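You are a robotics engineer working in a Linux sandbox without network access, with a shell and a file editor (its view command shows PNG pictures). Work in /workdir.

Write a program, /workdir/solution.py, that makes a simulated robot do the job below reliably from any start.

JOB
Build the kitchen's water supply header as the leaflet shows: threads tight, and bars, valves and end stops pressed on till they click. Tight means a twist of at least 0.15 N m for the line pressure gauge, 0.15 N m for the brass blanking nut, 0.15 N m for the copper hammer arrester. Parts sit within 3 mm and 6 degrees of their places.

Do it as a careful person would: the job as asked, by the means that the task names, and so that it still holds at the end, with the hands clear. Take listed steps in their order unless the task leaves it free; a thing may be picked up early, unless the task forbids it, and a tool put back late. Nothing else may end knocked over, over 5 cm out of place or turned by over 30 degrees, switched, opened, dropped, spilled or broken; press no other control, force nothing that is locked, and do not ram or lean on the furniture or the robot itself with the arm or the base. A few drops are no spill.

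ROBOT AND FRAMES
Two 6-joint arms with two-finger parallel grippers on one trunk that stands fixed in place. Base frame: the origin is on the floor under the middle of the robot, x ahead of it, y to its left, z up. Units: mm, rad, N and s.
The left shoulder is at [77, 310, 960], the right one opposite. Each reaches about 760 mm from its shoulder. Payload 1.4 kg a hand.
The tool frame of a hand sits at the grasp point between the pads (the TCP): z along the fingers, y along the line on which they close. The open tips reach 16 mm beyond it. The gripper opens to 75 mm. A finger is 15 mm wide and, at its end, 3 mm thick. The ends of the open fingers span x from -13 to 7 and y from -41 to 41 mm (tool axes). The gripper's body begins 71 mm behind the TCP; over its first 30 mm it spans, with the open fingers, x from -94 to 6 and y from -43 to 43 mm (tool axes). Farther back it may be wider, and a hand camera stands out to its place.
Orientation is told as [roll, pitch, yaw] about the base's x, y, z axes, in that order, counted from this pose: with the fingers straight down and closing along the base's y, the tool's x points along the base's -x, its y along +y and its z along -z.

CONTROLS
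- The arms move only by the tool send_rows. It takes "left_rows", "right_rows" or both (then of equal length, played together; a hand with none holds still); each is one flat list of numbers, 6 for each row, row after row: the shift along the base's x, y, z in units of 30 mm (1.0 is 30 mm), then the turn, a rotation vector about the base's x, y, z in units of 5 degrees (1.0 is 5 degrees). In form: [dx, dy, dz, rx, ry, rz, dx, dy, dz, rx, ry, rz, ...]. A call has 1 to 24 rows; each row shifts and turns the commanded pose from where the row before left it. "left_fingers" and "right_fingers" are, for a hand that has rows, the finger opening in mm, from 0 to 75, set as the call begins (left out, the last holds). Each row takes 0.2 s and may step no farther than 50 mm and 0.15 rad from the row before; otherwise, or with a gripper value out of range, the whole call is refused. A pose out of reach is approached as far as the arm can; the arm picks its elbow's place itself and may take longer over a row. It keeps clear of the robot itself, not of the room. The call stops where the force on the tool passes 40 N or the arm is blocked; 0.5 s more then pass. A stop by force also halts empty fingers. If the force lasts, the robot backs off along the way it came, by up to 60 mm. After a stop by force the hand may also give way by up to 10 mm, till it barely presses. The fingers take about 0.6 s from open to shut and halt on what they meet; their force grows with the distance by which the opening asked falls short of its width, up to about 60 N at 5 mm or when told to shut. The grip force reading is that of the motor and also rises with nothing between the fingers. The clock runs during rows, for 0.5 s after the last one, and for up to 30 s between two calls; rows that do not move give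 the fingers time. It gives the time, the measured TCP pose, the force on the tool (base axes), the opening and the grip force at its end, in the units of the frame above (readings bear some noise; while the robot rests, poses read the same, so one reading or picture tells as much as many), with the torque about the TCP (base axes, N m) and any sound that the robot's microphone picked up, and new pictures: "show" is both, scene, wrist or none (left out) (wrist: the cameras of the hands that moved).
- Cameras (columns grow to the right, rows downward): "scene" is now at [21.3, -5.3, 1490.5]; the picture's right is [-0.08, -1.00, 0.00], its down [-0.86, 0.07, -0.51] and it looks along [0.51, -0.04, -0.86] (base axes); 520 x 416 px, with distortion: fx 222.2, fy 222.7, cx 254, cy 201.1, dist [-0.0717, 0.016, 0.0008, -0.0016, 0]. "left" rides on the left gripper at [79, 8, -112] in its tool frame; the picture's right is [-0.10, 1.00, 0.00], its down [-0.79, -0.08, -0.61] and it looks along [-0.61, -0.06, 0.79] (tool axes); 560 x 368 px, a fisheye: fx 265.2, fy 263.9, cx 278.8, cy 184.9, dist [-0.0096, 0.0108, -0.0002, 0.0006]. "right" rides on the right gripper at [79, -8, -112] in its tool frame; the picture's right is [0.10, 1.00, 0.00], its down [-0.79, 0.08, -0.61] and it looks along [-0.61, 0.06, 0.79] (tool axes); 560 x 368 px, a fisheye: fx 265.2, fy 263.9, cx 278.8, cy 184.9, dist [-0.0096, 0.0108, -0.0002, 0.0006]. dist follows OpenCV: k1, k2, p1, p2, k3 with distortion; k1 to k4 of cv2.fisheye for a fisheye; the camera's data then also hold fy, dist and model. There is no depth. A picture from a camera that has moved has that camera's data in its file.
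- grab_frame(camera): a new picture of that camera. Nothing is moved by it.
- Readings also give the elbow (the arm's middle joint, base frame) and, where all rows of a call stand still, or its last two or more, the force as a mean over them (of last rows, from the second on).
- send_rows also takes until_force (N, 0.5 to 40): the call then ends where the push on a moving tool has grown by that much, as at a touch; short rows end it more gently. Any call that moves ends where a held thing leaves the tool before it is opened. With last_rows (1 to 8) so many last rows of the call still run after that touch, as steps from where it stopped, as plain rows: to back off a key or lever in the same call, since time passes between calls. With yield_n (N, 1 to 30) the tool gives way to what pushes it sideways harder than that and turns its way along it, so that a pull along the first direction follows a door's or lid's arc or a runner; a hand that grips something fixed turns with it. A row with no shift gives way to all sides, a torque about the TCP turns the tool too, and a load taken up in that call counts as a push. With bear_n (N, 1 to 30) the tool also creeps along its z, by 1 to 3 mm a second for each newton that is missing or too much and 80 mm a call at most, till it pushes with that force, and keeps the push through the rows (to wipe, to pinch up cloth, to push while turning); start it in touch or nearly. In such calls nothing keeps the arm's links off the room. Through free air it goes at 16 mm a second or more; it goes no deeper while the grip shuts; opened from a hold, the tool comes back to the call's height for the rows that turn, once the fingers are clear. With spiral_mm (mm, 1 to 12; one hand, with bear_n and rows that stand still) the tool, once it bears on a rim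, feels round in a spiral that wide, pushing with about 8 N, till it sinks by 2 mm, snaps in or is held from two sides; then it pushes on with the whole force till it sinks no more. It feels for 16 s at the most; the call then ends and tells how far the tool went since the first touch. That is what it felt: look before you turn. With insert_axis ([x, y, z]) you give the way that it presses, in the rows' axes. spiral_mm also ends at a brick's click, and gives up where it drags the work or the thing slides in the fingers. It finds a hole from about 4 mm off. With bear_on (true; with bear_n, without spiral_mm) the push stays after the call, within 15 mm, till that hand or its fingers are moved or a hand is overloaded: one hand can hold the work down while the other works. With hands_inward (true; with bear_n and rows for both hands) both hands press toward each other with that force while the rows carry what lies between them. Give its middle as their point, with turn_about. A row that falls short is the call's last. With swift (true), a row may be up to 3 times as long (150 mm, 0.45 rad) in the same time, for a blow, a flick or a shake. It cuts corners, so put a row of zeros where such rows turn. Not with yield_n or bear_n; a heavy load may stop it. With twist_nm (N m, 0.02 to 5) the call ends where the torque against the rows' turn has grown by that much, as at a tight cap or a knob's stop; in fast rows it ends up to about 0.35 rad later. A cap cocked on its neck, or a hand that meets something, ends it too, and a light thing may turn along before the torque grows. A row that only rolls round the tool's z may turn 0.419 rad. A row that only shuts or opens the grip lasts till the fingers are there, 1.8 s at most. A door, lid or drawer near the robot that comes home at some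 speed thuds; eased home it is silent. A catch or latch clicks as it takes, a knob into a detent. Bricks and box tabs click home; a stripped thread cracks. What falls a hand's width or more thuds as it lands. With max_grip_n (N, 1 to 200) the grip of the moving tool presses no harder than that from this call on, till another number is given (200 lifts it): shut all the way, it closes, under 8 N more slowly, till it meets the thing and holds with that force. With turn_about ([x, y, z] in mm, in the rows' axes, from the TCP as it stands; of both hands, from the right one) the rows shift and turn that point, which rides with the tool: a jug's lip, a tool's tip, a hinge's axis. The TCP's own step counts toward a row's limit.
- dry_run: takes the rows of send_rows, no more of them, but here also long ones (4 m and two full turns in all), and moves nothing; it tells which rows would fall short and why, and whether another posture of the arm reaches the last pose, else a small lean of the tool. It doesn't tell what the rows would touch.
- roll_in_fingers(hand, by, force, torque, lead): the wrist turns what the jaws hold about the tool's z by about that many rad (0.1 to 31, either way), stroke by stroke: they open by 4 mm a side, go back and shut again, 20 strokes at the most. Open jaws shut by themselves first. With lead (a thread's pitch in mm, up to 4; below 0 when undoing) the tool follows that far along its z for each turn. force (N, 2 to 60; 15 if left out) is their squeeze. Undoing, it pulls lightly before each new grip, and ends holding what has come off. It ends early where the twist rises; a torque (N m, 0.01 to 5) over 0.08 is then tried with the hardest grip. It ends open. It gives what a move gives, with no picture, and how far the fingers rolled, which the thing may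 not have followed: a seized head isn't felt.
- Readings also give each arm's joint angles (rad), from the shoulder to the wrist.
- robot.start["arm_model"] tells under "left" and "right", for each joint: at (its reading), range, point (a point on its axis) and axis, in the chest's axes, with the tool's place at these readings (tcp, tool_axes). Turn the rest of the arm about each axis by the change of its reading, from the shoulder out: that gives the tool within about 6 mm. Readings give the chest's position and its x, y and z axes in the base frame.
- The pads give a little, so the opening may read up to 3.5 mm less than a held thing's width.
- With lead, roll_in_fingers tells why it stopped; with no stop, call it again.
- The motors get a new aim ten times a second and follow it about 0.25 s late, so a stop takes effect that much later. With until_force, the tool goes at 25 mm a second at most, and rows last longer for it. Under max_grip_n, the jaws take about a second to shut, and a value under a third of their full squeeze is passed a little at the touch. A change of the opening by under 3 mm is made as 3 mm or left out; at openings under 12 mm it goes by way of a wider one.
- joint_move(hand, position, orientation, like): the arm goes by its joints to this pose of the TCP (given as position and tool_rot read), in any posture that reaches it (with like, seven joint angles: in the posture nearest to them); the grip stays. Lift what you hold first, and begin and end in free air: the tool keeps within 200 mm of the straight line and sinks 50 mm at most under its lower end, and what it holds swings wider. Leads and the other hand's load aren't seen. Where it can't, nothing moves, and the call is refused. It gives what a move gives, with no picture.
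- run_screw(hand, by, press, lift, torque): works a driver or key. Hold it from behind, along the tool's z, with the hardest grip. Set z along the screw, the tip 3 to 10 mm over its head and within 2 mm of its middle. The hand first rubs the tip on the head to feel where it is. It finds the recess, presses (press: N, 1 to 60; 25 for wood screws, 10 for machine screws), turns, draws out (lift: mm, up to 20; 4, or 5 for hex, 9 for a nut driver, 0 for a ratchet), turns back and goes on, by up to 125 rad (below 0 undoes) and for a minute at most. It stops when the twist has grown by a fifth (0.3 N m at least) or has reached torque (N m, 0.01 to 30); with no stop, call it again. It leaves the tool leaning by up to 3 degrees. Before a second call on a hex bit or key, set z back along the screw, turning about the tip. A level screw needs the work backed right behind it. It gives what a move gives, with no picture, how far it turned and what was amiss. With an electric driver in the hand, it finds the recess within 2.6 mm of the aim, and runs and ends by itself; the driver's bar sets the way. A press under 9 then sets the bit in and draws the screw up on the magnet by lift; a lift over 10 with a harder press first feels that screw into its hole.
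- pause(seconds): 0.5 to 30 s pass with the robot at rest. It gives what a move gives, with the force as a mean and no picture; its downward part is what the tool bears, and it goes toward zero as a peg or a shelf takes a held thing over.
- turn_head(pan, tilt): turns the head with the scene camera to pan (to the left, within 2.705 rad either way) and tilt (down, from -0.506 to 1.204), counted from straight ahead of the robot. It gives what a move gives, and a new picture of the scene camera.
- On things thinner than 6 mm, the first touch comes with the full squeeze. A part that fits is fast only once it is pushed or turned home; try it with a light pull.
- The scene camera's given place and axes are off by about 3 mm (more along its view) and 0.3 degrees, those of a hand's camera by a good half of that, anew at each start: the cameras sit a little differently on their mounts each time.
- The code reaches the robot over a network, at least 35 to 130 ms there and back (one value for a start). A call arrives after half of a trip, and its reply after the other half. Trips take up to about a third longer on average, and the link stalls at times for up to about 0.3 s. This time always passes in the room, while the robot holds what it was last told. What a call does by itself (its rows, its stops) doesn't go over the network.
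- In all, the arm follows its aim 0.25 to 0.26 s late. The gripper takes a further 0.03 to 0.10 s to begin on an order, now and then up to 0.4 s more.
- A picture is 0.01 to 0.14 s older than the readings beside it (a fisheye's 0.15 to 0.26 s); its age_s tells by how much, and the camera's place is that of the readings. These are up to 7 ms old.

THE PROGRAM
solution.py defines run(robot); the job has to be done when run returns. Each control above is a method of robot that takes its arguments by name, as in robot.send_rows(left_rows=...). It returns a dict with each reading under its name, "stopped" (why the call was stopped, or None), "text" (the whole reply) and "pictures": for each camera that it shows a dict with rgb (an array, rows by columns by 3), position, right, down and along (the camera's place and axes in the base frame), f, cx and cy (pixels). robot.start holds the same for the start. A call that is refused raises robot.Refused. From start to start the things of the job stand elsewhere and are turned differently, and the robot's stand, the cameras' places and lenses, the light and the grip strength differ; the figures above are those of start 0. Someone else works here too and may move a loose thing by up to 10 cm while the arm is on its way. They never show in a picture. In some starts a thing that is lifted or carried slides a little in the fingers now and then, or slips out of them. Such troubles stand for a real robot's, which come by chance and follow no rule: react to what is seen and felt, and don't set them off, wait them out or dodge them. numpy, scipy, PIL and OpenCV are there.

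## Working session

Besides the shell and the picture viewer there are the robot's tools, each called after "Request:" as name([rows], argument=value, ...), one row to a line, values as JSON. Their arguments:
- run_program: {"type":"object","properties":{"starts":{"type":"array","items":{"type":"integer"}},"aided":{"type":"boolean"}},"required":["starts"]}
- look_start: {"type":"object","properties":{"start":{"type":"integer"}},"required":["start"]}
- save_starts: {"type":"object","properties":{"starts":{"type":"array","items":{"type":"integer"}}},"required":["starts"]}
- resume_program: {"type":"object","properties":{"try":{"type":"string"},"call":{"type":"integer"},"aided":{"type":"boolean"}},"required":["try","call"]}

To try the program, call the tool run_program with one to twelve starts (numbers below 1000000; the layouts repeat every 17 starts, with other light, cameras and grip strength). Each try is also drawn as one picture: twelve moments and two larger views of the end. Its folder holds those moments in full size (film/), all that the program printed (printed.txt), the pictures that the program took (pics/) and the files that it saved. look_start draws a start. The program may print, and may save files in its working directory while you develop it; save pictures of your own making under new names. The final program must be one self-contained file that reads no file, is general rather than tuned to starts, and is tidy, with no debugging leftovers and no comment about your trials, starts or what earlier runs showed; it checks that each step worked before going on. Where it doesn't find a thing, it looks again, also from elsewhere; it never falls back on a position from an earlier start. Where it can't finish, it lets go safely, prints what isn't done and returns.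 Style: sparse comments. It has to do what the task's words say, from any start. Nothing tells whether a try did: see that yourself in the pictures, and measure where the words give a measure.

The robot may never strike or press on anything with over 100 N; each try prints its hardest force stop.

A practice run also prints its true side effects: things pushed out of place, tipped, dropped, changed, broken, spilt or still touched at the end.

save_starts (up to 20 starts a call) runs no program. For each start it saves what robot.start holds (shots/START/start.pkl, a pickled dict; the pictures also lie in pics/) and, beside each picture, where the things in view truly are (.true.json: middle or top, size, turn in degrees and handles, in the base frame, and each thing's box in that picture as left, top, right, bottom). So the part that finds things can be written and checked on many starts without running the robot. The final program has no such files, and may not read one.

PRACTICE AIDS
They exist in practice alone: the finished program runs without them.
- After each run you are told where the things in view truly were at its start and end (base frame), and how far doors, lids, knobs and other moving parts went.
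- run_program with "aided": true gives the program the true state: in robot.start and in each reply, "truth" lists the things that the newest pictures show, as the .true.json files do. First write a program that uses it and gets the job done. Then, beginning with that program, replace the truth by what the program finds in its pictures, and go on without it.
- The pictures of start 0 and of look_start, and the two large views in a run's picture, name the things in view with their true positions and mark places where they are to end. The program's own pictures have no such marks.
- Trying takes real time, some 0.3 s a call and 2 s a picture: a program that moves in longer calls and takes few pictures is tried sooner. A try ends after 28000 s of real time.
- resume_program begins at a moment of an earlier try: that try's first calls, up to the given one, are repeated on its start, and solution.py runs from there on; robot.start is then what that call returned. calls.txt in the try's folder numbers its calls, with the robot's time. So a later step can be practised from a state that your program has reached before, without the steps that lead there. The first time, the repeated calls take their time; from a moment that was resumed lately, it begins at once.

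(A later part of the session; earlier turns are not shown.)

```bash
cd /workdir && cat src/f_work.py
```

```text
# ---------------------------------------------------------------- handling

# How far over its seat a part first meets its mate, and below what height it has surely slipped in.
MATES = dict(bar=(21, 17), valve=(18, 14.8), pipe=(21, 15.5), stop=(18.6, 13.5),
             nut=(11.4, 9.9), gauge=(11.4, 9.9), arrester=(11.4, 9.9))
PITCH = 1.5
SEAT_OVER_VALVE = dict(pipe=37.0, stop=93.4)
# Where to try around the aim: along the line of sight, which a picture tells least well, and across it.
FEELERS = ((0, 0), (0, 0), (-1.4, 0), (1.4, 0), (-2.8, 0), (2.8, 0), (-0.7, 1.2), (-0.7, -1.2),
           (-4.2, 0), (4.2, 0), (1.4, 1.2), (1.4, -1.2), (-2.6, 1.1), (-2.6, -1.1))


class Lost(Trouble):
    """A thing isn't where it was thought to be."""

    def __init__(self, thing, how):
        super().__init__(f"the {thing.name} {how}")
        self.thing = thing


def orbit(T, centre, angle, step=8):
    count = int(abs(angle) / DEG / step + 0.99)
    return [upright(centre, a) @ pose(-centre) @ T for a in np.linspace(0, angle, count + 1)[1:]]


def downward(forces):
    return -np.outer(forces, np.eye(6)[2])


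def offsets(thing, seat):
    """Where a part's foot, or both ends of a bar, lie from the seat."""
    points = np.outer((-120, 120) if thing.kind == "bar" else 0, EX)
    return apply(inverse(seat) @ thing.T, points) - points


def height_over(thing, seat):
    return offsets(thing, seat)[:, 2].max()


def mated(thing, seat):
    play = dict(bar=6, stop=10).get(thing.kind, 4)
    return (stands(thing.T) and norm(offsets(thing, seat)[:, :2], axis=1).max() < play
            and height_over(thing, seat) < MATES[thing.kind][1])


def is_tight(twists):
    """Whether these twists beyond the free run, in N m, end well over what is asked."""
    return any(len(twists) >= count and np.mean(twists[-count:]) > least and twists[-1] > least
               for count, least in ((1, 0.4), (3, 0.27), (6, 0.19)))


def resting_doubts(thing):
    if thing.kind == "bar":
        return [spread([1, 1, 0.3], 0.3), spread([4, 4, 2], 2)]
    if abs(thing.T[2, 2]) > 0.95:
        return [spread([1, 1, 0.2], [0.3, 0.3, 2]), spread([4, 4, 1], [3, 3, 15])]
    arm = lever(-thing.T[:3, :3] @ thing.shape.middle)
    return [arm @ doubt @ arm.T for doubt in (spread([1, 1, 0.3], 2), spread([4, 4, 2], 8))]


def grip_doubt(arm, thing, slide, pivot, across):
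    """A thing in the fingers may slide along the pads and pivot between them, but hardly move across them."""
    M = lever(thing.p - apply(arm.T, PINCH)) @ both(arm.T[:3, :3])
    return M @ spread([slide, across, slide], [across, pivot, across]) @ M.T


class Hands(Rig):
    def __init__(self, robot):
        super().__init__(robot)
        self.known_grasps, self.unknown_ends, self.taken_from = {}, set(), None

    @property
    def board(self):
        return self.world.things[0]

    def go_home(self, arm):
        if norm(arm.T[:3, 3] - arm.home[:3, 3]) > 30:
            arm.go(arm.home, self.relief())

    def clear_for(self, arm):
        self.go_home(self.left if arm is self.right else self.right)

    def spot(self, shot, thing, doubts):
        """Tells if a shot shows a thing within one of these doubts about its pose, and learns from it."""
        frame, fits = thing.frame, []
        for level, doubt in enumerate(doubts):
            thing.frame = frame
            self.rehome(thing, thing.holder, doubt)
            found = self.world.match([shot], [thing], (6, 3, 1.5) if level else (3, 1.5))
            fits.append((quality(found) - 0.05 * level, thing.frame, found))
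            if quality(found) > 0.58:
                break
        _, thing.frame, found = max(fits, key=lambda fit: fit[0])
        if quality(found) > 0.38:
            self.world.accept(found)
        else:
            thing.frame = frame
        self.trace("spot", thing, [round(100 * quality(fit[2])) for fit in fits])
        return quality(found) > 0.38

    def find_lever(self, shot, thing):
        """Turns a valve about its axis where a shot shows its lever elsewhere than expected."""
        T, scenery, spins, scores = thing.frame.value, self.world.scenery(shot), np.arange(-12, 13) * 4 * DEG, []
        for spin in spins:
            thing.frame.value = T @ upright(0, spin)
            outline = Outline(shot, thing, scenery, 2)
            black = (outline.paints == PAINT["black"]).any(0)
            likely = black.any() and (spin == 0 or not would_roll(thing, thing.T))
            scores.append((outline.scores(np.zeros((1, 6)), 2.5)[0] - 0.3) @ black if likely else 0)
        thing.frame.value = T
        self.trace("lever", thing, spins[np.argmax(scores)] / DEG, max(scores), max(scores[11:14]))
        if max(scores) > max(scores[11:14]) + 4:
            turn = both(thing.T[:3, :3])
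            self.rehome(thing, thing.holder, turn @ spread(0.3, [0.5, 0.5, 5]) @ turn.T)
            thing.frame.value = thing.frame.value @ upright(0, spins[np.argmax(scores)])
            self.world.accept(self.world.match([shot], [thing], (3, 1.5)))

    def get_bearings(self, shot, near):
        """Learns from the things around. Where they fit badly, the arm has strayed from its model and is placed anew."""
        arm, world = shot.arm, self.world
        found, base = world.match([shot], near), arm.base
        if quality(found) < 0.52:
            arm.base = world.add(Frame(base.value), spread(4, 0.1), [(base, np.eye(6))])
            again = world.match([shot], near, (6, 3, 1.5))
            self.trace("bearings", arm, round(100 * quality(found)), round(100 * quality(again)), sum(s.count for s in again))
            if quality(again) > max(quality(found) + 0.1, 0.5):
                found = again
            else:
                arm.base = base
        world.accept([s for s in found if s.held > 0.4 * s.count])

    def look(self, arm, doubts):
        """Takes a picture of the things that are in doubt and of what stands around. Tells if it shows the first."""
        shot = self.shoot(arm)
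        self.get_bearings(shot, [t for t in self.world.things if t not in doubts and norm(t.p - arm.T[:3, 3]) < 200 + t.shape.reach])
        seen = [self.spot(shot, thing, levels) for thing, levels in doubts.items()]
        for thing in itertools.compress(doubts, seen):
            if thing.kind == "valve":
                self.find_lever(shot, thing)
        self.settle()
        self.shown(shot, list(doubts))
        return seen[0]

    def grasps(self, thing):
        key = thing.name, stands(thing.T)
        if key not in self.known_grasps:
            self.known_grasps[key] = Grasps(thing, key[1])
        return self.known_grasps[key]

    def plan(self, thing, goal, toll=2):
        starts = [thing.T]
        if not stands(thing.T) and (thing in self.unknown_ends):
            starts.append(end_over_end(thing, thing.T))
        return first_leg(self.arms, thing, starts, self.grasps(thing), goal, self.board, self.relief([thing]), toll)

    def swap_ends(self, thing):
        self.attach(thing, thing, end_over_end(thing, thing.T), spread(0.1, 0.1))

    def opening(self, arm, thing, poses):
        """The finger gap that leaves the most room around a thing."""
        relief, width = self.relief([thing]), span(thing, inverse(thing.T) @ poses[0])
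        spares = np.array([7, 10, 14, 18, 24, 30][:6 if stands(thing.T) else 4])
        fingers = [hand_points(width + spare, arm.sign)[:FINGER_POINTS] for spare in spares]
        room = np.minimum(spares / 2, [relief.clearance(carried(np.array(poses), points)).min() + 2 for points in fingers])
        return min(75, width + spares[np.argmax(room + spares / 100)])

    def reach(self, arm, thing, grasp, gap):
        """Brings the open fingers around a thing, if a look from above it finds it in place."""
        self.clear_for(arm)
        relief, tool = self.relief(), thing.T @ grasp
        top = apply(thing.T, thing.shape.corners)[:, 2].max() - apply(tool, PINCH)[2]
        way = np.array(arm.way_out(tool, relief, arm.skin(gap), 3)[:max(4, int(top / 9) + 5)])
        arm.go(way[-1], relief, gap)
        if not self.look(arm, {thing: resting_doubts(thing)}):
            raise Lost(thing, "isn't where it was")
        if thing.kind != "bar" and (thing.kind != "valve" or lies(thing.T)):
            grasp = spin_between(grasp, inverse(thing.T) @ tool) @ grasp
        way = [shifted(thing.T @ grasp, T[:3, 3] - tool[:3, 3]) for T in way[::-1]]
        tool = way[-1]
        if self.leeway(arm, tool, [thing]) < -1:
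            raise Trouble(f"the {thing.name} has to be taken another way")
        way = [T for T in way if arm.ease(T) > -3]
        arm.play_path(subdivide([arm.T, way[0]], 12, 6) + way[1:], rest=1, free=True)
        arm.creep(tool, 1.4, point=PINCH)

    def take(self, arm, thing, grasp):
        self.reach(arm, thing, grasp, self.opening(arm, thing, [thing.T @ grasp]))
        arm.set_fingers(0)
        self.taken_from = thing.T
        doubt = grip_doubt(arm, thing, 0.3, 0.5, 1.2) if stands(thing.T) else grip_doubt(arm, thing, 1, 2, 2)
        self.rehome(thing, arm, doubt + spread(0.01, [0.01, 0.01, 1.5]))
        self.check_grip(arm)

    def check_grip(self, arm):
        thing = arm.load
        if arm.gap < min(WIDTHS[thing.kind], span(thing, inverse(thing.frame.value))) - 7:
            self.rehome(thing, None, spread(1, 1))
            raise Lost(thing, "isn't in the fingers")

    def check_load(self, arm, others=()):
        self.check_grip(arm)
        thing = arm.load
        doubts = [grip_doubt(arm, thing, *level) for level in ((0.4, 0.5, 0.2), (5, 3, 0.7), (12, 12, 3))]
        if not self.look(arm, {thing: doubts, **dict(others)}):
            raise Trouble(f"the {thing.name} can't be made out in the fingers")

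    def leaning(self, mate, seat):
        """The doubts about a pipe under an end stop's seat. Its lean is judged afresh at each look."""
        if mate.kind != "pipe":
            return {}
        foot = shifted(seat, EZ * (SEAT_OVER_VALVE["pipe"] - SEAT_OVER_VALVE["stop"]))
        self.attach(mate, self.board, foot, spread(0.3, 0.1))
        return {mate: [spread(0.1, [1.5, 1.5, 1]), spread(0.3, [4, 4, 1])]}

    def release(self, arm, T):
        """Takes the force off the held thing, lets go of it and rises clear."""
        thing = arm.load
        arm.push(T, [0, 0, -WEIGHTS[thing.kind]], 2 + int(abs(arm.wrench[2]) / 5))
        gap = self.opening(arm, thing, [T])
        self.rehome(thing, None, spread(0.7, 1))
        arm.wrench = np.zeros(6)
        arm.set_fingers(gap)
        self.withdraw(arm, T)

    def withdraw(self, arm, T):
        way = arm.way_out(T, self.relief(), arm.skin(), 3)
        arm.play_path(way[1:] or way, rest=1, free=True)

    @staticmethod
    def holding(arm, T, height=0.0, aside=0.0):
        """The tool's pose that puts the held thing at this pose, or over it."""
        return shifted(T, EZ * height + aside) @ inverse(arm.load.frame.value)

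    def leeway(self, arm, tools, without=()):
        """The lesser of the joints' ease and of the room around the hand, at each of these poses."""
        return np.minimum(arm.ease(tools), arm.room(tools, self.relief(without), hand_points(arm.gap + 7 * arm.shut, arm.sign)))

    def set_down(self, arm, T):
        thing = arm.load
        arm.go(self.holding(arm, T, 14), self.relief())
        self.check_load(arm)
        if self.leeway(arm, self.holding(arm, T, 3)) < 0:
            raise Trouble(f"the {thing.name} sits badly in the fingers")
        self.land(arm, T)

    def land(self, arm, T):
        thing = arm.load
        arm.follow([self.holding(arm, T, 4)], mm=4, free=True)
        arm.play_path([self.holding(arm, T, h) for h in (2, 0, -1, -1)], downward([0, 0, 1, 2]))
        self.release(arm, self.holding(arm, T))
        T = shifted(T, (apply(thing.T, thing.shape.middle) - apply(T, thing.shape.middle)) * [1, 1, 0])
        self.attach(thing, self.board, T, spread([1.2, 1.2, 0.4], [0.2, 0.2, 2]))
        if not self.look(arm, {thing: resting_doubts(thing)}):
            raise Lost(thing, "didn't stay where it was put")

    def put_away(self, arm):
        """Sets the held thing down wherever the present grip allows."""
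        thing = arm.load
        choices = rests(thing, self.board, self.relief(), True) + [(self.taken_from, np.where(YAWS > 0, np.inf, 20))]
        poses = np.array([T @ SPINS for T, _ in choices]).reshape(-1, 4, 4)
        tools = poses @ inverse(thing.frame.value)
        costs = np.ravel([extra for _, extra in choices]) + 30 / np.maximum(self.leeway(arm, tools), 0.01) + tools[:, 2, 2]
        arm.go(self.holding(arm, poses[costs.argmin()], 14), self.relief())
        self.land(arm, poses[costs.argmin()])

    def descend(self, arm, T):
        """Comes straight down to where the held thing should meet its mate, and bears on it lightly."""
        arm.follow([shifted(T, EZ * 4)], mm=4, free=True)
        arm.creep(shifted(T, EZ * 4), point=arm.load.frame.value[:3, 3])
        if arm.load.kind == "bar":
            depths, forces = (-1.5, 1, 3, 5, 8, 10), (0, 0, 0.5, 1, 1, 1)
        else:
            depths, forces = (-1.5, 1, 1, 1, 1, 1), (0, 0, 1, 2.5, 4, 4)
        arm.play_path([shifted(T, -EZ * depth) for depth in depths], downward(forces), rest=1)

    def lower(self, arm, place, mate):
        """Brings the held thing down on its mate, trying around the aim till it slips in."""
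        thing = arm.load
        lip, hover = MATES[thing.kind][0], 20 if thing.kind == "stop" else 11
        arm.go(self.holding(arm, place(), lip + hover), self.relief())
        for attempt, (along, across) in enumerate(FEELERS):
            self.check_load(arm, self.leaning(mate, place()))
            if self.leeway(arm, self.holding(arm, place(), 3)) < 0:
                raise Trouble(f"the {thing.name} sits badly in the fingers")
            sight = unit(thing.p - arm.stance.carry(arm.mount)[0][:3, 3])
            ahead, sideways, _ = rot(EZ * heading(sight)).T
            if mate.kind == "pipe":
                across += (apply(mate.T, 2 * mate.shape.middle) - place()[:3, 3]) @ sideways
            aside = along * ahead + across * sideways
            T = self.holding(arm, place(), lip, aside)
            self.descend(arm, T)
            self.trace("lower", thing, attempt, aside, difference(thing.T, place()))
            self.check_load(arm)
            self.trace("lower", thing, attempt, aside, difference(thing.T, place()))
            if mated(thing, place()):
                return
            # A picture tells the distance of a held thing poorly; the height at which it met the rim tells it better.
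            error = lip + 0.4 - height_over(thing, place())
            if thing.kind != "bar" and 0.8 < abs(error) < 6:
                shift = 0.7 * error * sight / min(sight[2], -0.4)
                thing.frame.value = shifted(thing.frame.value, shift @ arm.T[:3, :3])
            arm.push(T, [0, 0, 0], 2)
            arm.follow([shifted(T, EZ * hover)], mm=6, free=True, rest=1)
        raise Trouble(f"the {thing.name} doesn't go in")

    def press(self, arm, place):
        """Pushes the held thing home, harder and harder till it clicks; a pipe only has to reach its stop."""
        thing, loose = arm.load, False
        if thing.kind == "bar" and thing not in self.clicked:
            arm.follow([self.holding(arm, place(), 8)], mm=4, free=True)
            self.check_load(arm)
            arm.creep(self.holding(arm, place(), 7), 1.0, point=thing.frame.value[:3, 3])
        T = self.holding(arm, place())
        try:
            for force in (4, 9, 14, 19, 24, 28, 32):
                path = blend(arm.T, T, 3) + [T] * 2 if force == 4 else [T] * 3
                forces = np.linspace(-arm.wrench[2], force, len(path) + 1)[1:] if force > 4 else (1, 1, 1, 2.5, 4)
                arm.play_path(path, downward(forces), rest=1)
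                self.trace("press", thing, force, arm.force, difference(thing.T, place()))
                height = height_over(thing, place())
                loose |= force == 9 and thing.kind == "valve" and height < 2.5
                if thing in self.clicked or thing.kind == "pipe" and force >= 9 or loose and force >= 19:
                    break
                if height < -10:
                    raise Trouble(f"the {thing.name} has missed its seat")
        except Stopped as stop:
            print(f"pressing the {thing.name}: {stop}")
        self.check_grip(arm)
        self.release(arm, T)

    def catch_thread(self, arm, place):
        """Gives the held part a first turn while bearing on it."""
        path = np.array(orbit(self.holding(arm, place(), height_over(arm.load, place())), place()[:3, 3], -60 * DEG, 6))
        path = path[:max(2, np.cumprod(self.leeway(arm, path) > 1.5).sum())]
        arm.play_path(path, downward([4] * len(path)))
        self.check_load(arm)
        self.release(arm, path[-1])

    def best_stroke(self, thing, seat):
        grasps, relief, choices = self.grasps(thing), self.relief([thing]), []
        for arm in self.arms:
            costs = grasps.base + np.maximum(*(grasps.around(arm, upright(p), relief) for p in (thing.p, seat[:3, 3])))
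            for steps in (3, 4, 6, 9, 12):
                stroke = over_stroke(costs, steps)
                choices.append((stroke.min() + 20 / steps, arm, grasps.poses[best(stroke)], YAWS[steps]))
        return min(choices, key=lambda choice: choice[0])[1:]

    def stroke(self, arm, start, centre, angle, twists, free_twist):
        """Grips and turns clockwise, noting the twist. Once the free twist is given, it goes in short pieces and ends where it is tight."""
        arm.set_fingers(0)
        path = orbit(start, centre, -angle, 8 if free_twist is None else 4)
        for piece in [[start] + path] if free_twist is None else [path[i:i + 2] for i in range(0, len(path), 2)]:
            arm.play_path(piece, downward([3] * len(piece)))
            twists.append(arm.torque[2] + cross(arm.T[:3, 3] - centre, arm.force)[2] / 1000)
            self.trace("turn", arm, difference(arm.T, piece[-1]), arm.torque[2] * 10, twists[-1] * 10, arm.force, arm.gap)
            if free_twist is not None and is_tight(np.array(twists) - free_twist):
                return piece[-1], True
        return path[-1], False

    def screw(self, thing, place):
        """Turns a part that has caught its thread, stroke by stroke, till it is tight twice in a row."""
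        arm, grasp, angle = self.best_stroke(thing, place())
        height = height_over(thing, place())
        start = pose(place()[:3, 3] + EZ * height) @ grasp
        gap = self.opening(arm, thing, orbit(start, place()[:3, 3], -angle))
        self.trace("stroke", thing, arm.side, apply(grasp, PINCH), angle / DEG, gap)
        self.reach(arm, thing, inverse(thing.T) @ start, gap)
        free, last, lowest, idle, was_tight = [0.08], [], np.inf, 0, False
        for count in itertools.count(1):
            centre = place()[:3, 3]
            start = pose(centre + EZ * max(height, 0)) @ grasp
            arm.creep(start, 3, point=PINCH)
            if height < 1:
                end, tight = self.stroke(arm, start, centre, angle, last, min(np.median(free), 0.15))
            else:
                end, tight = self.stroke(arm, start, centre, angle, free, None)
            turned = wrap(heading(start[:3, 1]) - heading(end[:3, 1]))
            arm.push(end, [0, 0, 0], 1, fingers=gap)
            arm.play_path([end] + orbit(end, centre, turned), rest=1, free=True)
            height, idle = height - PITCH * turned / (2 * np.pi), idle + turned
            thing.frame.value = upright([*thing.p[:2], centre[2] + height], heading(thing.T[:3, 0]) - turned)
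            if count % 4 == 0 or height < 1.5:
                doubts = [spread([0.3, 0.3, 1], [1, 1, 15]), spread(2, [3, 3, 20])]
                if not self.look(arm, {thing: doubts}) or not mated(thing, place()):
                    raise Lost(thing, "has left its thread")
                height = height_over(thing, place())
                if height < lowest - 0.5:
                    lowest, idle = height, 0
            self.trace("screw", thing, count, height, int(tight), idle / DEG, np.median(free) * 10)
            if tight and was_tight or idle > 3.2 * np.pi:
                break
            was_tight = tight
        self.withdraw(arm, start)
        if height > 1.2:
            raise Trouble(f"the {thing.name} doesn't run down its thread")
```

```bash
cd /workdir && cat src/d_arm.py src/e_plan.py
```

```text
# ---------------------------------------------------------------- moving

class Trouble(Exception):
    pass


class Stopped(Trouble):
    """The robot ended a move early."""


def blend(A, B, count):
    step = difference(B, A)
    return [nudged(A, step * (i + 1) / count) for i in range(count)]


def subdivide(poses, mm, degrees):
    path = []
    for A, B in zip(poses, poses[1:]):
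        step = difference(B, A)
        path += blend(A, B, int(max(norm(step[:3]) / mm, norm(step[3:]) / DEG / degrees)) + 1)
    return path


def hand_points(gap, sign):
    """Points on the skin of a hand; those of the fingers come first."""
    points = []
    for z, back in ((16, -4), (10, -9), (3, -15), (-5, -23), (-15, -33), (-27, -45), (-40, -64), (-52, -84), (-68, -90)):
        for x, y in itertools.product(np.linspace(7, back, 3 if z > -20 else 4), (0, 3 + 0.25 * (16 - z))):
            points += [[x, gap / 2 + y, z], [x, -gap / 2 - y, z]]
    points += itertools.product((6, -27, -60, -94), (-45, -22, 0, 22, 45), (-71, -101))
    points += itertools.product((-5, -85), (-30, 0, 30), (-140, -180))
    points += [[x, 8 * sign, -128] for x in (15, 30, 45, 60)]
    points += [[84, 8 * sign, -118] + 18 * unit(way) for way in itertools.product((-1, 0, 1), repeat=3) if any(way)]
    return np.array(points, float)


FINGER_POINTS = 124
UNDERSIDE = np.vstack([RING * 36 - EZ * 31, RING[::3] * 19 - EZ * 40, -EZ * 42])
WEIGHTS = dict(bar=3.3, nut=0.5, gauge=0.8, arrester=1.0, valve=0.4, pipe=0.1, stop=0.3)


class Relief:
    """How high things stand over each spot, from the robot's own body to the leaflet's stands behind the board."""

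    CELL, CORNER, SIZE = 2.0, np.array([170.0, -780.0]), (375, 780)
    ROOMS = (0, 2, 4, 6, 10, 16, 24)

    def __init__(self, solids, board):
        x, y = np.indices(self.SIZE) * self.CELL + (self.CORNER - board[:2])[:, None, None]
        heights = (board[2] - 18 + 4 * np.maximum(x - np.where(abs(y) < 455, 112, 210), 0)).astype(np.float32)
        heights[:4] = BODY_HEIGHT
        for corners in sorted(solids, key=lambda c: c[:, 2].max()):
            cells = np.round((corners[:, :2] - self.CORNER)[:, ::-1] / self.CELL).astype(np.int32)
            cv2.fillConvexPoly(heights, cv2.convexHull(cells), float(corners[:, 2].max()))
        discs = [cv2.getStructuringElement(cv2.MORPH_ELLIPSE, (room + 1, room + 1)) for room in self.ROOMS]
        self.layers = np.stack([cv2.dilate(heights, disc) for disc in discs], -1)

    def over(self, points):
        cells = np.clip(np.round((points[..., :2] - self.CORNER) / self.CELL), 0, np.array(self.SIZE) - 1).astype(int)
        return self.layers[cells[..., 0], cells[..., 1]]

    def clearance(self, points):
        """The room around each set of points; it only grows on the way up."""
        return np.minimum(points[..., 2:].astype(np.float32) - self.over(points), np.float32(self.ROOMS)).max(-1).min(-1)


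class Arm:
    PLAY = np.array([0.11, 0, 0, 0, 0.05, 0]) * DEG
    SAG = np.array([0, 0.045, 0.07, 0.15, 0.15, 0]) * DEG
    STIFFNESS, STRAIN = np.array([80, 80, 80, 10, 10, 10]), 17 * DEG
    FRICTION = np.array([0.13, 0.08, 0.14, 0.21, 0.21, 0.16]) * DEG
    SLACK = np.diag((np.array([0.06, 0.04, 0.04, 0.08, 0.06, 0.1]) * DEG) ** 2)

    def __init__(self, rig, side):
        start, world = rig.robot.start, rig.world
        self.rig, self.side, self.sign = rig, side, 1 if side == "left" else -1
        self.chain, self.home = Chain(start, side), tool_pose((280, self.sign * 465, 965), 0, 5 * DEG)
        self.given_mount = inverse(self.chain.start_tool) @ camera_pose(start["pictures"][side])
        self.offsets = world.add(Angles(), np.diag((np.array([1, 1, 1, 3, 2, 3]) * DEG) ** 2))
        self.base = world.add(Frame(pose(self.chain.points[0])), spread([6, 5, 3], [0.4, 0.7, 0.3]))
        self.mount = world.add(Frame(self.given_mount), spread(2, 0.2))
        self.q, self.read, self.aim = self.chain.start_q, self.chain.start_tool, self.chain.start_tool
        self.gap, self.play, self.travel = start[side + "_finger_gap"], np.zeros(6), 0.0
        self.force, self.torque, self.unsure = np.zeros(3), np.zeros(3), 0.5
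        self.last = Stance(self, self.bent(self.q), self.gap, world.add(Angles(), self.SLACK))
        self.covers, self.load, self.shut, self.lead, self.wrench = {}, None, False, np.zeros(6), np.zeros(6)

    def cover(self, gap):
        return self.covers.get(round(gap)) or self.covers.setdefault(round(gap), hand_shape(round(gap)))

    def bent(self, q):
        strain = self.chain.solve(self.aim) - q
        strain -= np.clip(strain, -0.4 * DEG, 0.4 * DEG)
        return q + self.play + self.SAG * (self.chain.gravity(q) - self.STIFFNESS * strain)

    def pass_through(self, q):
        self.play = np.clip(self.play - (q - self.q), -self.PLAY, self.PLAY)
        self.travel += abs(q - self.q).max()
        self.q = q

    def note(self, read):
        self.read = read
        self.pass_through(self.chain.solve(read))

    @property
    def stance(self):
        if self.travel > 0.002 or abs(self.gap - self.last.gap) > 1:
            kept = 0.9 * np.exp(-self.travel / 0.3)
            slack = self.rig.world.add(Angles(kept * self.last.slack.value), (1 - kept ** 2) * self.SLACK,
                                       [(self.last.slack, kept * np.eye(6))])
            self.last, self.travel = Stance(self, self.bent(self.q), self.gap, slack), 0.0
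        elif self.travel:
            self.last, self.travel = Stance(self, self.bent(self.q), self.gap, self.last.slack), 0.0
        return self.last

    @property
    def T(self):
        return self.stance.tool()

    def true_joints(self, T):
        return self.chain.solve(pose(self.chain.points[0]) @ inverse(self.base.value) @ T)

    def true_pose(self, q):
        return self.base.value @ pose(-self.chain.points[0]) @ self.chain.forward(q)[0]

    def ease(self, T):
        """How far, in degrees, the joints stay from their limits and the elbow from being straight."""
        q = self.true_joints(T)
        q[..., 2] = np.minimum(q[..., 2], self.chain.solve(T)[..., 2])
        low = np.maximum(self.chain.low + np.maximum(self.offsets.value, 0), [-9, -9, 0.53, -9, -9, -9])
        high = self.chain.high + np.minimum(self.offsets.value, 0)
        return (np.minimum(q - low, high - q) * [1, 1, 0.7, 1, 1, 1]).min(-1) / DEG

    def torques(self, J, T, wrench):
        """What the motors add to carry the load and to put out a force and twist at the pads."""
        W = lever(T[:3, :3] @ PINCH).T @ (wrench * [1, 1, 1, 1000, 1000, 1000])
        if self.load:
            middle = apply(self.load.frame.value, self.load.shape.middle)
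            W = W + lever(T[:3, :3] @ middle)[2] * WEIGHTS[self.load.kind]
        return np.clip(J.T @ W / 1000, -self.STRAIN * self.STIFFNESS, self.STRAIN * self.STIFFNESS)

    def orders(self, path, wrenches):
        """For each true pose: the readings there, the orders that hold it, and the width of friction's band."""
        slack = 0.9 * self.stance.slack.value
        start = previous = self.true_joints(self.T)
        play, rows = self.play, []
        for T, wrench in zip(path, wrenches):
            if self.ease(T) < -4:
                raise Trouble(f"the {self.side} arm can't reach {np.round(T[:3, 3])}")
            q = self.true_joints(T)
            gravity, motor = self.chain.gravity(q), self.torques(self.chain.forward(q)[1], T, wrench)
            play = np.clip(play - (q - previous), -self.PLAY, self.PLAY)
            read = q - self.offsets.value - self.SAG * (gravity - motor) - play - slack * np.exp(-abs(q - start).max() / 0.3)
            rows.append((read, read + motor / self.STIFFNESS, self.FRICTION + 0.04 * abs(gravity - motor) * DEG * [0, 1, 0.5, 1, 0, 0]))
            previous = q
        return np.swapaxes(rows, 0, 1)

    def send(self, joints, rest=0, fingers=None, **options):
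        """Plays these orders for the joints, one a row."""
        aims = [self.aim]
        for q in joints:
            aims += subdivide([aims[-1], self.chain.forward(q)[0]], 49, 8.5)
        steps = [difference(B, A) for A, B in zip(aims, aims[1:])] + [np.zeros(6)] * rest
        if fingers is not None:
            self.shut = fingers == 0
            options[self.side + "_fingers"] = float(np.clip(fingers, 0, 75))
        for first in range(0, len(steps), 24):
            rows = np.array(steps[first:first + 24]) / np.r_[[30] * 3, [5 * DEG] * 3]
            reply = self.rig.call("send_rows", **{self.side + "_rows": rows.ravel().tolist()}, **options)
            self.aim = aims[min(first + 24, len(aims) - 1)]
            if reply["stopped"]:
                self.aim, self.unsure, self.wrench = self.read, 5.0, np.zeros(6)
                raise Stopped(reply["stopped"])

    def play_path(self, path, wrenches=None, free=False, **options):
        """Takes the tool through these true poses, one a row. In free air, the miss corrects later orders."""
        wrenches = np.zeros((len(path), 6)) if wrenches is None else wrenches
        reads, holds, bands = self.orders(path, wrenches)
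        lead, joints = self.lead, []
        for read, before, hold, band in zip(reads, [self.q, *reads], holds, bands):
            lead = np.clip(lead + (read - before) / (0.1 * DEG), -1, 1)
            joints.append(hold + lead * band)
        self.unsure = min(self.unsure + 0.05 + abs(reads[-1] - self.q).max(), max(self.unsure, 0.7))
        for q in reads[:-1]:
            self.pass_through(q)
        self.lead, self.wrench = lead, wrenches[-1]
        self.send(joints, **options)
        if free:
            self.unsure /= 1 + self.unsure
            self.aim = self.chain.forward(self.chain.solve(self.aim) - self.unsure * (reads[-1] - self.q))[0]

    def follow(self, poses, mm=40, degrees=7, **options):
        self.play_path(subdivide([self.T, *poses], mm, degrees), **options)

    def skin(self, gap=None):
        points = hand_points(self.gap if gap is None else gap, self.sign)
        return np.vstack([points, apply(self.load.frame.value, self.load.shape.skin)]) if self.load else points

    def room(self, T, relief, skin):
        """The room around the hand's skin, the wrist's motors and the forearm, at each of these poses."""
        joints = apply(self.base.value, self.chain.forward(self.true_joints(T))[2] - self.chain.points[0])
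        centres = joints[..., 4, :], joints[..., 3, :], 0.7 * joints[..., 3, :] + 0.3 * joints[..., 2, :]
        return relief.clearance(np.concatenate([carried(T, skin)] + [c[..., None, :] + UNDERSIDE for c in centres], -2))

    def way_out(self, T, relief, skin, least=0):
        """Poses from this one to where all is clear around the tool: straight up, and back where the reach ends."""
        slants = np.outer((0, 0.4, -0.4, 1, -1, 2, -2, 5, -5), unit(cross(EZ, T[:3, 1])))
        path, room, ease = [T], self.room(T, relief, skin), self.ease(T)
        while len(path) < 16:
            high = self.load or apply(path[-1], skin)[:, 2].min() > BENCH_HEIGHT + 60
            if high and room >= 16 and len(path) > least:
                break
            poses = np.array([shifted(path[-1], 9 * way) for way in unit(EZ + slants)])
            rooms, eases = self.room(poses, relief, skin), self.ease(poses)
            able = np.flatnonzero((eases >= min(ease, 0)) & (rooms >= min(room, 6) - 0.5))
            if not len(able):
                break
            path, room, ease = path + [poses[able[0]]], rooms[able[0]], eases[able[0]]
        return path

    def swing(self, A, B, relief, skin):
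        """A path by the joints that passes over everything; a load is carried low, lest it fall far."""
        a, b = self.true_joints(A), self.true_joints(B)
        middle = np.r_[(a[0] + b[0]) / 2, self.true_joints(self.home)[1:5], (a[5] + b[5]) / 2]
        lifts = np.arange(-15 if self.load else 0, 28)
        at_ends = self.room(np.array([A, B]), relief, skin).min() - 2

        def lifted(q, lift):
            q = q + lift[..., None] * np.array([0, -1.2, 0, 1.2, 0, 0]) * DEG
            q[..., 3] = np.clip(q[..., 3], min(a[3], b[3], -78 * DEG), max(a[3], b[3], 78 * DEG))
            return self.true_pose(q)

        for needed, corners in itertools.product((15, 5), ([a, b], [a, middle, b])):
            line = np.vstack([np.linspace(p, r, int(norm((r - p) * [70, 60, 50, 30, 25, 25])) + 2) for p, r in zip(corners, corners[1:])])
            blocked = self.room(lifted(line[:, None], lifts), relief, skin) < min(needed, at_ends)
            if not blocked[:, -1].any():
                floor = np.where(blocked, lifts + 1, lifts[0]).max(1)
                floor[[0, -1]], steps = 0, np.arange(len(line))
                lift = (floor - 0.8 * np.maximum(abs(steps[:, None] - steps) - 1, 0)).max(1)
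                return subdivide([A, *lifted(line, lift), B], 9, 3)
        raise Trouble(f"the {self.side} arm finds no free way")

    def go(self, goal, relief, fingers=None):
        """Rises clear, swings over, and comes down on the goal."""
        skin = self.skin(self.gap if fingers is None else fingers)
        up, down = self.way_out(self.T, relief, self.skin()), self.way_out(goal, relief, skin)
        if len(up) > 1:
            self.play_path(up[1:])
        mm, degrees = (22, 6) if self.load else (40, 7.5)
        way, path = self.swing(up[-1], down[-1], relief, skin), up[-1:]
        for T, following in zip(way, way[1:]):
            step = difference(following, path[-1])
            if norm(step[:3]) > mm or norm(step[3:]) > degrees * DEG:
                path.append(T)
        self.play_path(path[1:] + down[-1:] + down[::-1], free=True, fingers=fingers, rest=1)

    def creep(self, T, mm=0.8, tries=4, point=np.zeros(3)):
        """Works against the joints' friction till a point on the tool is where this pose puts it."""
        for attempt in range(tries + 1):
            miss = (apply(T, point) - apply(self.T, point)) * [1, 1, 0.4]
            if norm(miss) < mm * (1 + 0.15 * attempt) and norm(difference(T, self.T)[3:]) < 1.2 * DEG:
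                return True
            if attempt < tries:
                self.lead = np.zeros(6)
                self.play_path([T], free=True)
        return False

    def push(self, T, wrench, rows=4, **options):
        wrenches = np.linspace(self.wrench, np.r_[wrench, 0, 0, 0][:6], rows + 1)[1:]
        self.play_path([T] * rows, wrenches, **options)

    def set_fingers(self, gap, **options):
        self.send([], 1, gap, **options)


class Rig:
    def __init__(self, robot):
        self.robot, self.world, self.clicked = robot, World(), set()
        self.arms = self.left, self.right = Arm(self, "left"), Arm(self, "right")

    def call(self, name, **arguments):
        try:
            reply = getattr(self.robot, name)(**arguments)
        except self.robot.Refused as refusal:
            raise Trouble(f"{name} was refused: {refusal}")
        if any(line.startswith("heard") and ("snap" in line or "click" in line) for line in reply["text"].splitlines()):
            self.clicked |= {arm.load for arm in self.arms}
        for arm in self.arms:
            if arm.side + "_position" in reply:
                turn = Rotation.from_euler("xyz", reply[arm.side + "_tool_rot"]).as_matrix()
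                arm.note(pose(reply[arm.side + "_position"], turn @ FINGERS_DOWN))
                arm.gap = reply[arm.side + "_finger_gap"]
                arm.force, arm.torque = (np.array(reply[arm.side + k]) for k in ("_wrist_force", "_ft_torque"))
        return reply

    def shoot(self, arm):
        picture = self.call("grab_frame", camera=arm.side)["pictures"][arm.side]
        arm.note(camera_pose(picture) @ inverse(arm.given_mount))
        return Shot(picture, arm.mount, arm, {a: a.stance for a in self.arms})

    def overview(self, pan=0.0, tilt=0.95):
        picture = self.call("turn_head", pan=pan, tilt=tilt)["pictures"]["scene"]
        mount = self.world.add(Frame(camera_pose(picture)), spread(3, 0.3))
        return Shot(picture, mount, None, {a: a.stance for a in self.arms})

    def settle(self, shots=()):
        needed = [t.frame for t in self.world.things]
        for arm in self.arms:
            needed += [arm.offsets, arm.base, arm.mount, arm.last.slack]
        for shot in shots:
            needed += [shot.mount] + [stance.slack for stance in shot.stances.values()]
        self.world.settle(needed)

    def relief(self, without=()):
        things = [t for t in self.world.things if not t.holder and t not in without]
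        return Relief([apply(t.T, part) for t in things for part in t.shape.parts], self.world.things[0].p)

    def attach(self, thing, mate, T, noise):
        """Takes a thing to lie at this pose, as surely as its mate's pose is known."""
        thing.frame = self.world.add(Frame(T), noise, [(mate.frame, lever(T[:3, 3] - mate.p))])

    def rehome(self, thing, holder, noise):
        """Lets a thing ride on a hand from now on, or stay where it is."""
        T, slopes = thing.holder.stance.carry(thing.frame) if thing.holder else (thing.T, [(thing.frame, np.eye(6))])
        frame = Frame(T)
        if holder:
            frame.value = inverse(holder.T) @ T
            back = both(holder.T[:3, :3].T)
            slopes += [(u, -J) for u, J in holder.stance.carry(frame)[1] if u is not frame]
            slopes, noise = [(u, back @ J) for u, J in slopes], back @ noise @ back.T
        if thing.holder:
            thing.holder.load = None
        thing.frame, thing.holder = self.world.add(frame, noise, slopes), holder
        if holder:
            holder.load = thing
# ---------------------------------------------------------------- choosing grasps

PINCH, SHALLOW_PINCH = np.array([-1, 0, 8.0]), np.array([1, 0, 11.5])
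YAWS = np.arange(36) * 10 * DEG
SPINS = np.array([upright(0, yaw) for yaw in YAWS])
TURNED = (np.arange(36)[:, None] + np.arange(36)) % 36
WIDTHS = dict(bar=15.4, nut=27, gauge=49.2, arrester=24.6, valve=26, pipe=15.4, stop=24.6)
HEIGHTS = dict(nut=(14, 17, 20), gauge=(39, 43), arrester=(45, 60, 75), valve=(40, 46, 52), pipe=(52, 60, 68), stop=(16, 20))
LYING_HEIGHTS = dict(nut=(11.5, 14, 17), gauge=(39, 43), arrester=(45, 60), valve=(2, 15, 29, 40, 46, 53.6, 56), pipe=(20, 37, 52, 60), stop=(13, 16, 20))
THREADED = ("nut", "gauge", "arrester")


def stands(T):
    return T[2, 2] > 0.95


def lies(T):
    return abs(T[2, 2]) < 0.7


def spin_between(A, B):
    """The turn about a thing's axis that brings one grasp of it nearest to another."""
    M = B[:3, :3] @ A[:3, :3].T
    return upright(0, np.arctan2(M[1, 0] - M[0, 1], M[0, 0] + M[1, 1]))


def would_roll(thing, T):
    """A valve that lies free rolls till its lever is level or lower."""
    return thing.kind == "valve" and not thing.holder and lies(T) and 0.15 < T[2, 0] < 0.75


def end_over_end(thing, T):
    return T @ pose(EZ * 2 * thing.shape.middle[2], rot(EX * np.pi))


def span(thing, grasp):
    """How wide a thing is between the pads: across it, or from end to end."""
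    return 2 * thing.shape.middle[2] if abs(grasp[2, 1]) > 0.8 else WIDTHS[thing.kind]


def pinch_points(thing, standing):
    """Where the pads may take a thing, and what speaks against each place."""
    if thing.kind == "bar":
        return [((PORTS[i], 0, 41), 0) for i in (1, 2) if FITTINGS[thing.colour][i] == "valve"]
    if standing:
        return [((0, 0, z), 0.25 * i * i) for i, z in enumerate(HEIGHTS[thing.kind])]
    return [((0, 0, z), float(not 3 < z < 2 * thing.shape.middle[2] - 3)) for z in LYING_HEIGHTS[thing.kind]]


def over_stroke(costs, steps):
    """The worst cost on a clockwise stroke of so many yaw steps."""
    return costs[..., (np.arange(36)[:, None] - np.arange(steps + 1)) % 36].max(-1)


def best(costs):
    return np.unravel_index(costs.argmin(), costs.shape)


class Grasps:
    """The ways to hold a thing, each at all yaws around it, with a cost for each."""

    def __init__(self, thing, standing):
        tilts = np.arange(0, 76, 5) if standing else np.arange(-180, 180, 7.5)
        pinches = [(PINCH, 0)] + [(SHALLOW_PINCH, 1 if standing else 2)] * (not standing or thing.kind in ("nut", "stop"))
        ways = [(pose(point) @ SPINS @ tool_pose(0, 0, tilt * DEG) @ pose(-pinch), cost + more)
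                for point, cost in pinch_points(thing, standing) for pinch, more in pinches for tilt in tilts]
        if not standing and thing.kind in ("valve", "stop", "nut"):
            ways += [(pose(EZ * thing.shape.middle[2]) @ SPINS @ pose(-EY * pinch[2] * way, rot(EX * way * np.pi / 2) @ FINGERS_DOWN), 1 + more)
                     for way in (1, -1) for pinch, more in pinches]
        self.poses = np.array([poses for poses, _ in ways])
        self.widths = np.array([span(thing, G) for G in self.poses[:, 0]])
        hands = {width: [hand_shape(width + spare) for spare in (5, 16)] for width in set(self.widths)}
        room = np.array([np.min([hand.distance((thing.shape.skin - G[:, None, :3, 3]) @ G[:, :3, :3]) for hand in hands[width]], (0, 2))
                         for G, width in zip(self.poses, self.widths)])
        self.base = np.where(room > 0.3, np.array([cost for _, cost in ways])[:, None], np.inf)

    def around(self, arm, T, relief):
        """What speaks against each grasp of a thing at this pose, from the reach and the room there."""
        tools = T @ self.poses
        tilt, lean = np.arccos(np.clip(-tools[..., 2, 2], -1, 1)), abs(tools[..., 2, 1])
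        ease, room, able = np.zeros(tilt.shape), np.zeros(tilt.shape), (tilt < 76 * DEG) & (lean < 0.45)
        ease[able] = np.minimum(arm.ease(tools[able]), arm.ease(pose(EZ * 35) @ tools[able]) + 2)
        for width in set(self.widths):
            able = (ease > 1) & (self.widths == width)[:, None]
            room[able] = arm.room(tools[able], relief, hand_points(width + 7, arm.sign))
        with np.errstate(divide="ignore"):
            return (5 / np.maximum(ease - 1, 0)) ** 2 + (4 / np.maximum(room, 0)) ** 2 + 0.2 * tilt ** 2 + 8 * lean ** 2


class Leg:
    """One trip of a thing in one hand; it ends at the thing's place or at a rest on the way."""

    def __init__(self, cost, start, arm, grasp, end, final):
        self.cost, self.start, self.arm, self.grasp, self.end, self.final = cost, start, arm, grasp, end, final


def rests(thing, board, relief, any_way):
    """Free places on the bench where a thing can be left for a new grasp, each with a cost for every spin about its axis."""
    def free(poses, footprint):
        points = np.array([apply(T, footprint) for T in poses])
        x, y, _ = np.moveaxis(points - board.p, -1, 0)
        clear = (relief.over(points)[..., -1] < board.p[2] - 16) & (x > -228) & (abs(y) < 530)
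        return list(itertools.compress(poses, clear.all(1)))

    def thinned(poses, count):
        return poses[::len(poses) // count + 1]

    if thing.kind == "bar":
        poses = [upright(board.p + [x, y, -18], yaw) for x in (-205, -170, -135, -70) for y in range(-510, 511, 60) for yaw in YAWS[::3]]
        return [(T, np.where(YAWS > 0, np.inf, 0)) for T in thinned(free(poses, thing.shape.skin), 60)]
    poses = [upright(board.p + [x, y, -18]) for x in (-150, -190) for y in range(-160, 161, 40)]
    spots = free(poses, RING * WIDTHS[thing.kind] * 0.7)
    if not any_way:
        return [(T, np.zeros(36)) for T in spots]
    found = [(T, np.zeros(36)) for T in thinned(spots, 6)]
    if thing.kind in ("valve", "stop", "nut", "gauge") and thing.T[2, 2] < -0.7:
        found += [(end_over_end(thing, T), np.zeros(36)) for T in thinned(spots, 4)]
    on_side = pose(EZ * WIDTHS[thing.kind] / 2, rot(EY * np.pi / 2)) @ pose(-EZ * thing.shape.middle[2])
    for spot, yaw in itertools.product(thinned(free(poses, RING * thing.shape.reach), 3), YAWS[::3]):
        T = spot @ upright(0, yaw) @ on_side
        rolls = (abs((T @ SPINS)[:, 2, 0] + 0.17) > 0.2) & (thing.kind == "valve")
        found.append((T, np.where(rolls, np.inf, 1 + np.sin(yaw) ** 2)))
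    return found


def first_leg(arms, thing, starts, grasps, goal, board, relief, toll):
    """The first trip on the cheapest way from one of the starts to the goal, by rests that each cost a toll."""
    def costs(T):
        return np.array([grasps.around(arm, T, relief) for arm in arms], np.float32)

    taking, stations = np.array([grasps.base + costs(T) for T in starts]), []
    spins = np.where((YAWS > 0) & (thing.kind in ("bar", "valve")), np.inf, 0)
    # Only from the front does the hand's camera tell well how a valve's lever is turned.
    blind = (thing.kind == "valve") & (unit((grasps.poses @ arms[0].given_mount)[..., :2, 3])[..., 0] < 0.72)
    ends = [(goal, over_stroke(costs(goal), 3 * (thing.kind in THREADED)) + 30 * blind, spins)]
    for count in range(5):
        onward = np.min([(table[..., TURNED[:, left < np.inf]] + left[left < np.inf]).min(-1, initial=np.inf)
                         for _, table, left in ends], 0)
        if count == 4 or (taking + onward).min() < 1 + toll * (count + 1):
            break
        stations = stations or [(T, costs(T), extra) for T, extra in rests(thing, board, relief, not stands(thing.T))]
        leaving = (grasps.base + onward).astype(np.float32)
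        useful = np.isfinite(leaving).any(-1)
        ends[1:] = [(T, table, toll + extra + (table[useful][:, TURNED] + leaving[useful][:, None]).min((0, 2), initial=np.inf))
                    for T, table, extra in stations]
    start, a, n, i = best(taking + onward)
    end, spin = best(np.array([table[a, n, TURNED[i]] + left for _, table, left in ends]))
    return Leg((taking + onward).min(), starts[start], arms[a], grasps.poses[n, i], ends[end][0] @ SPINS[spin], end == 0)
```

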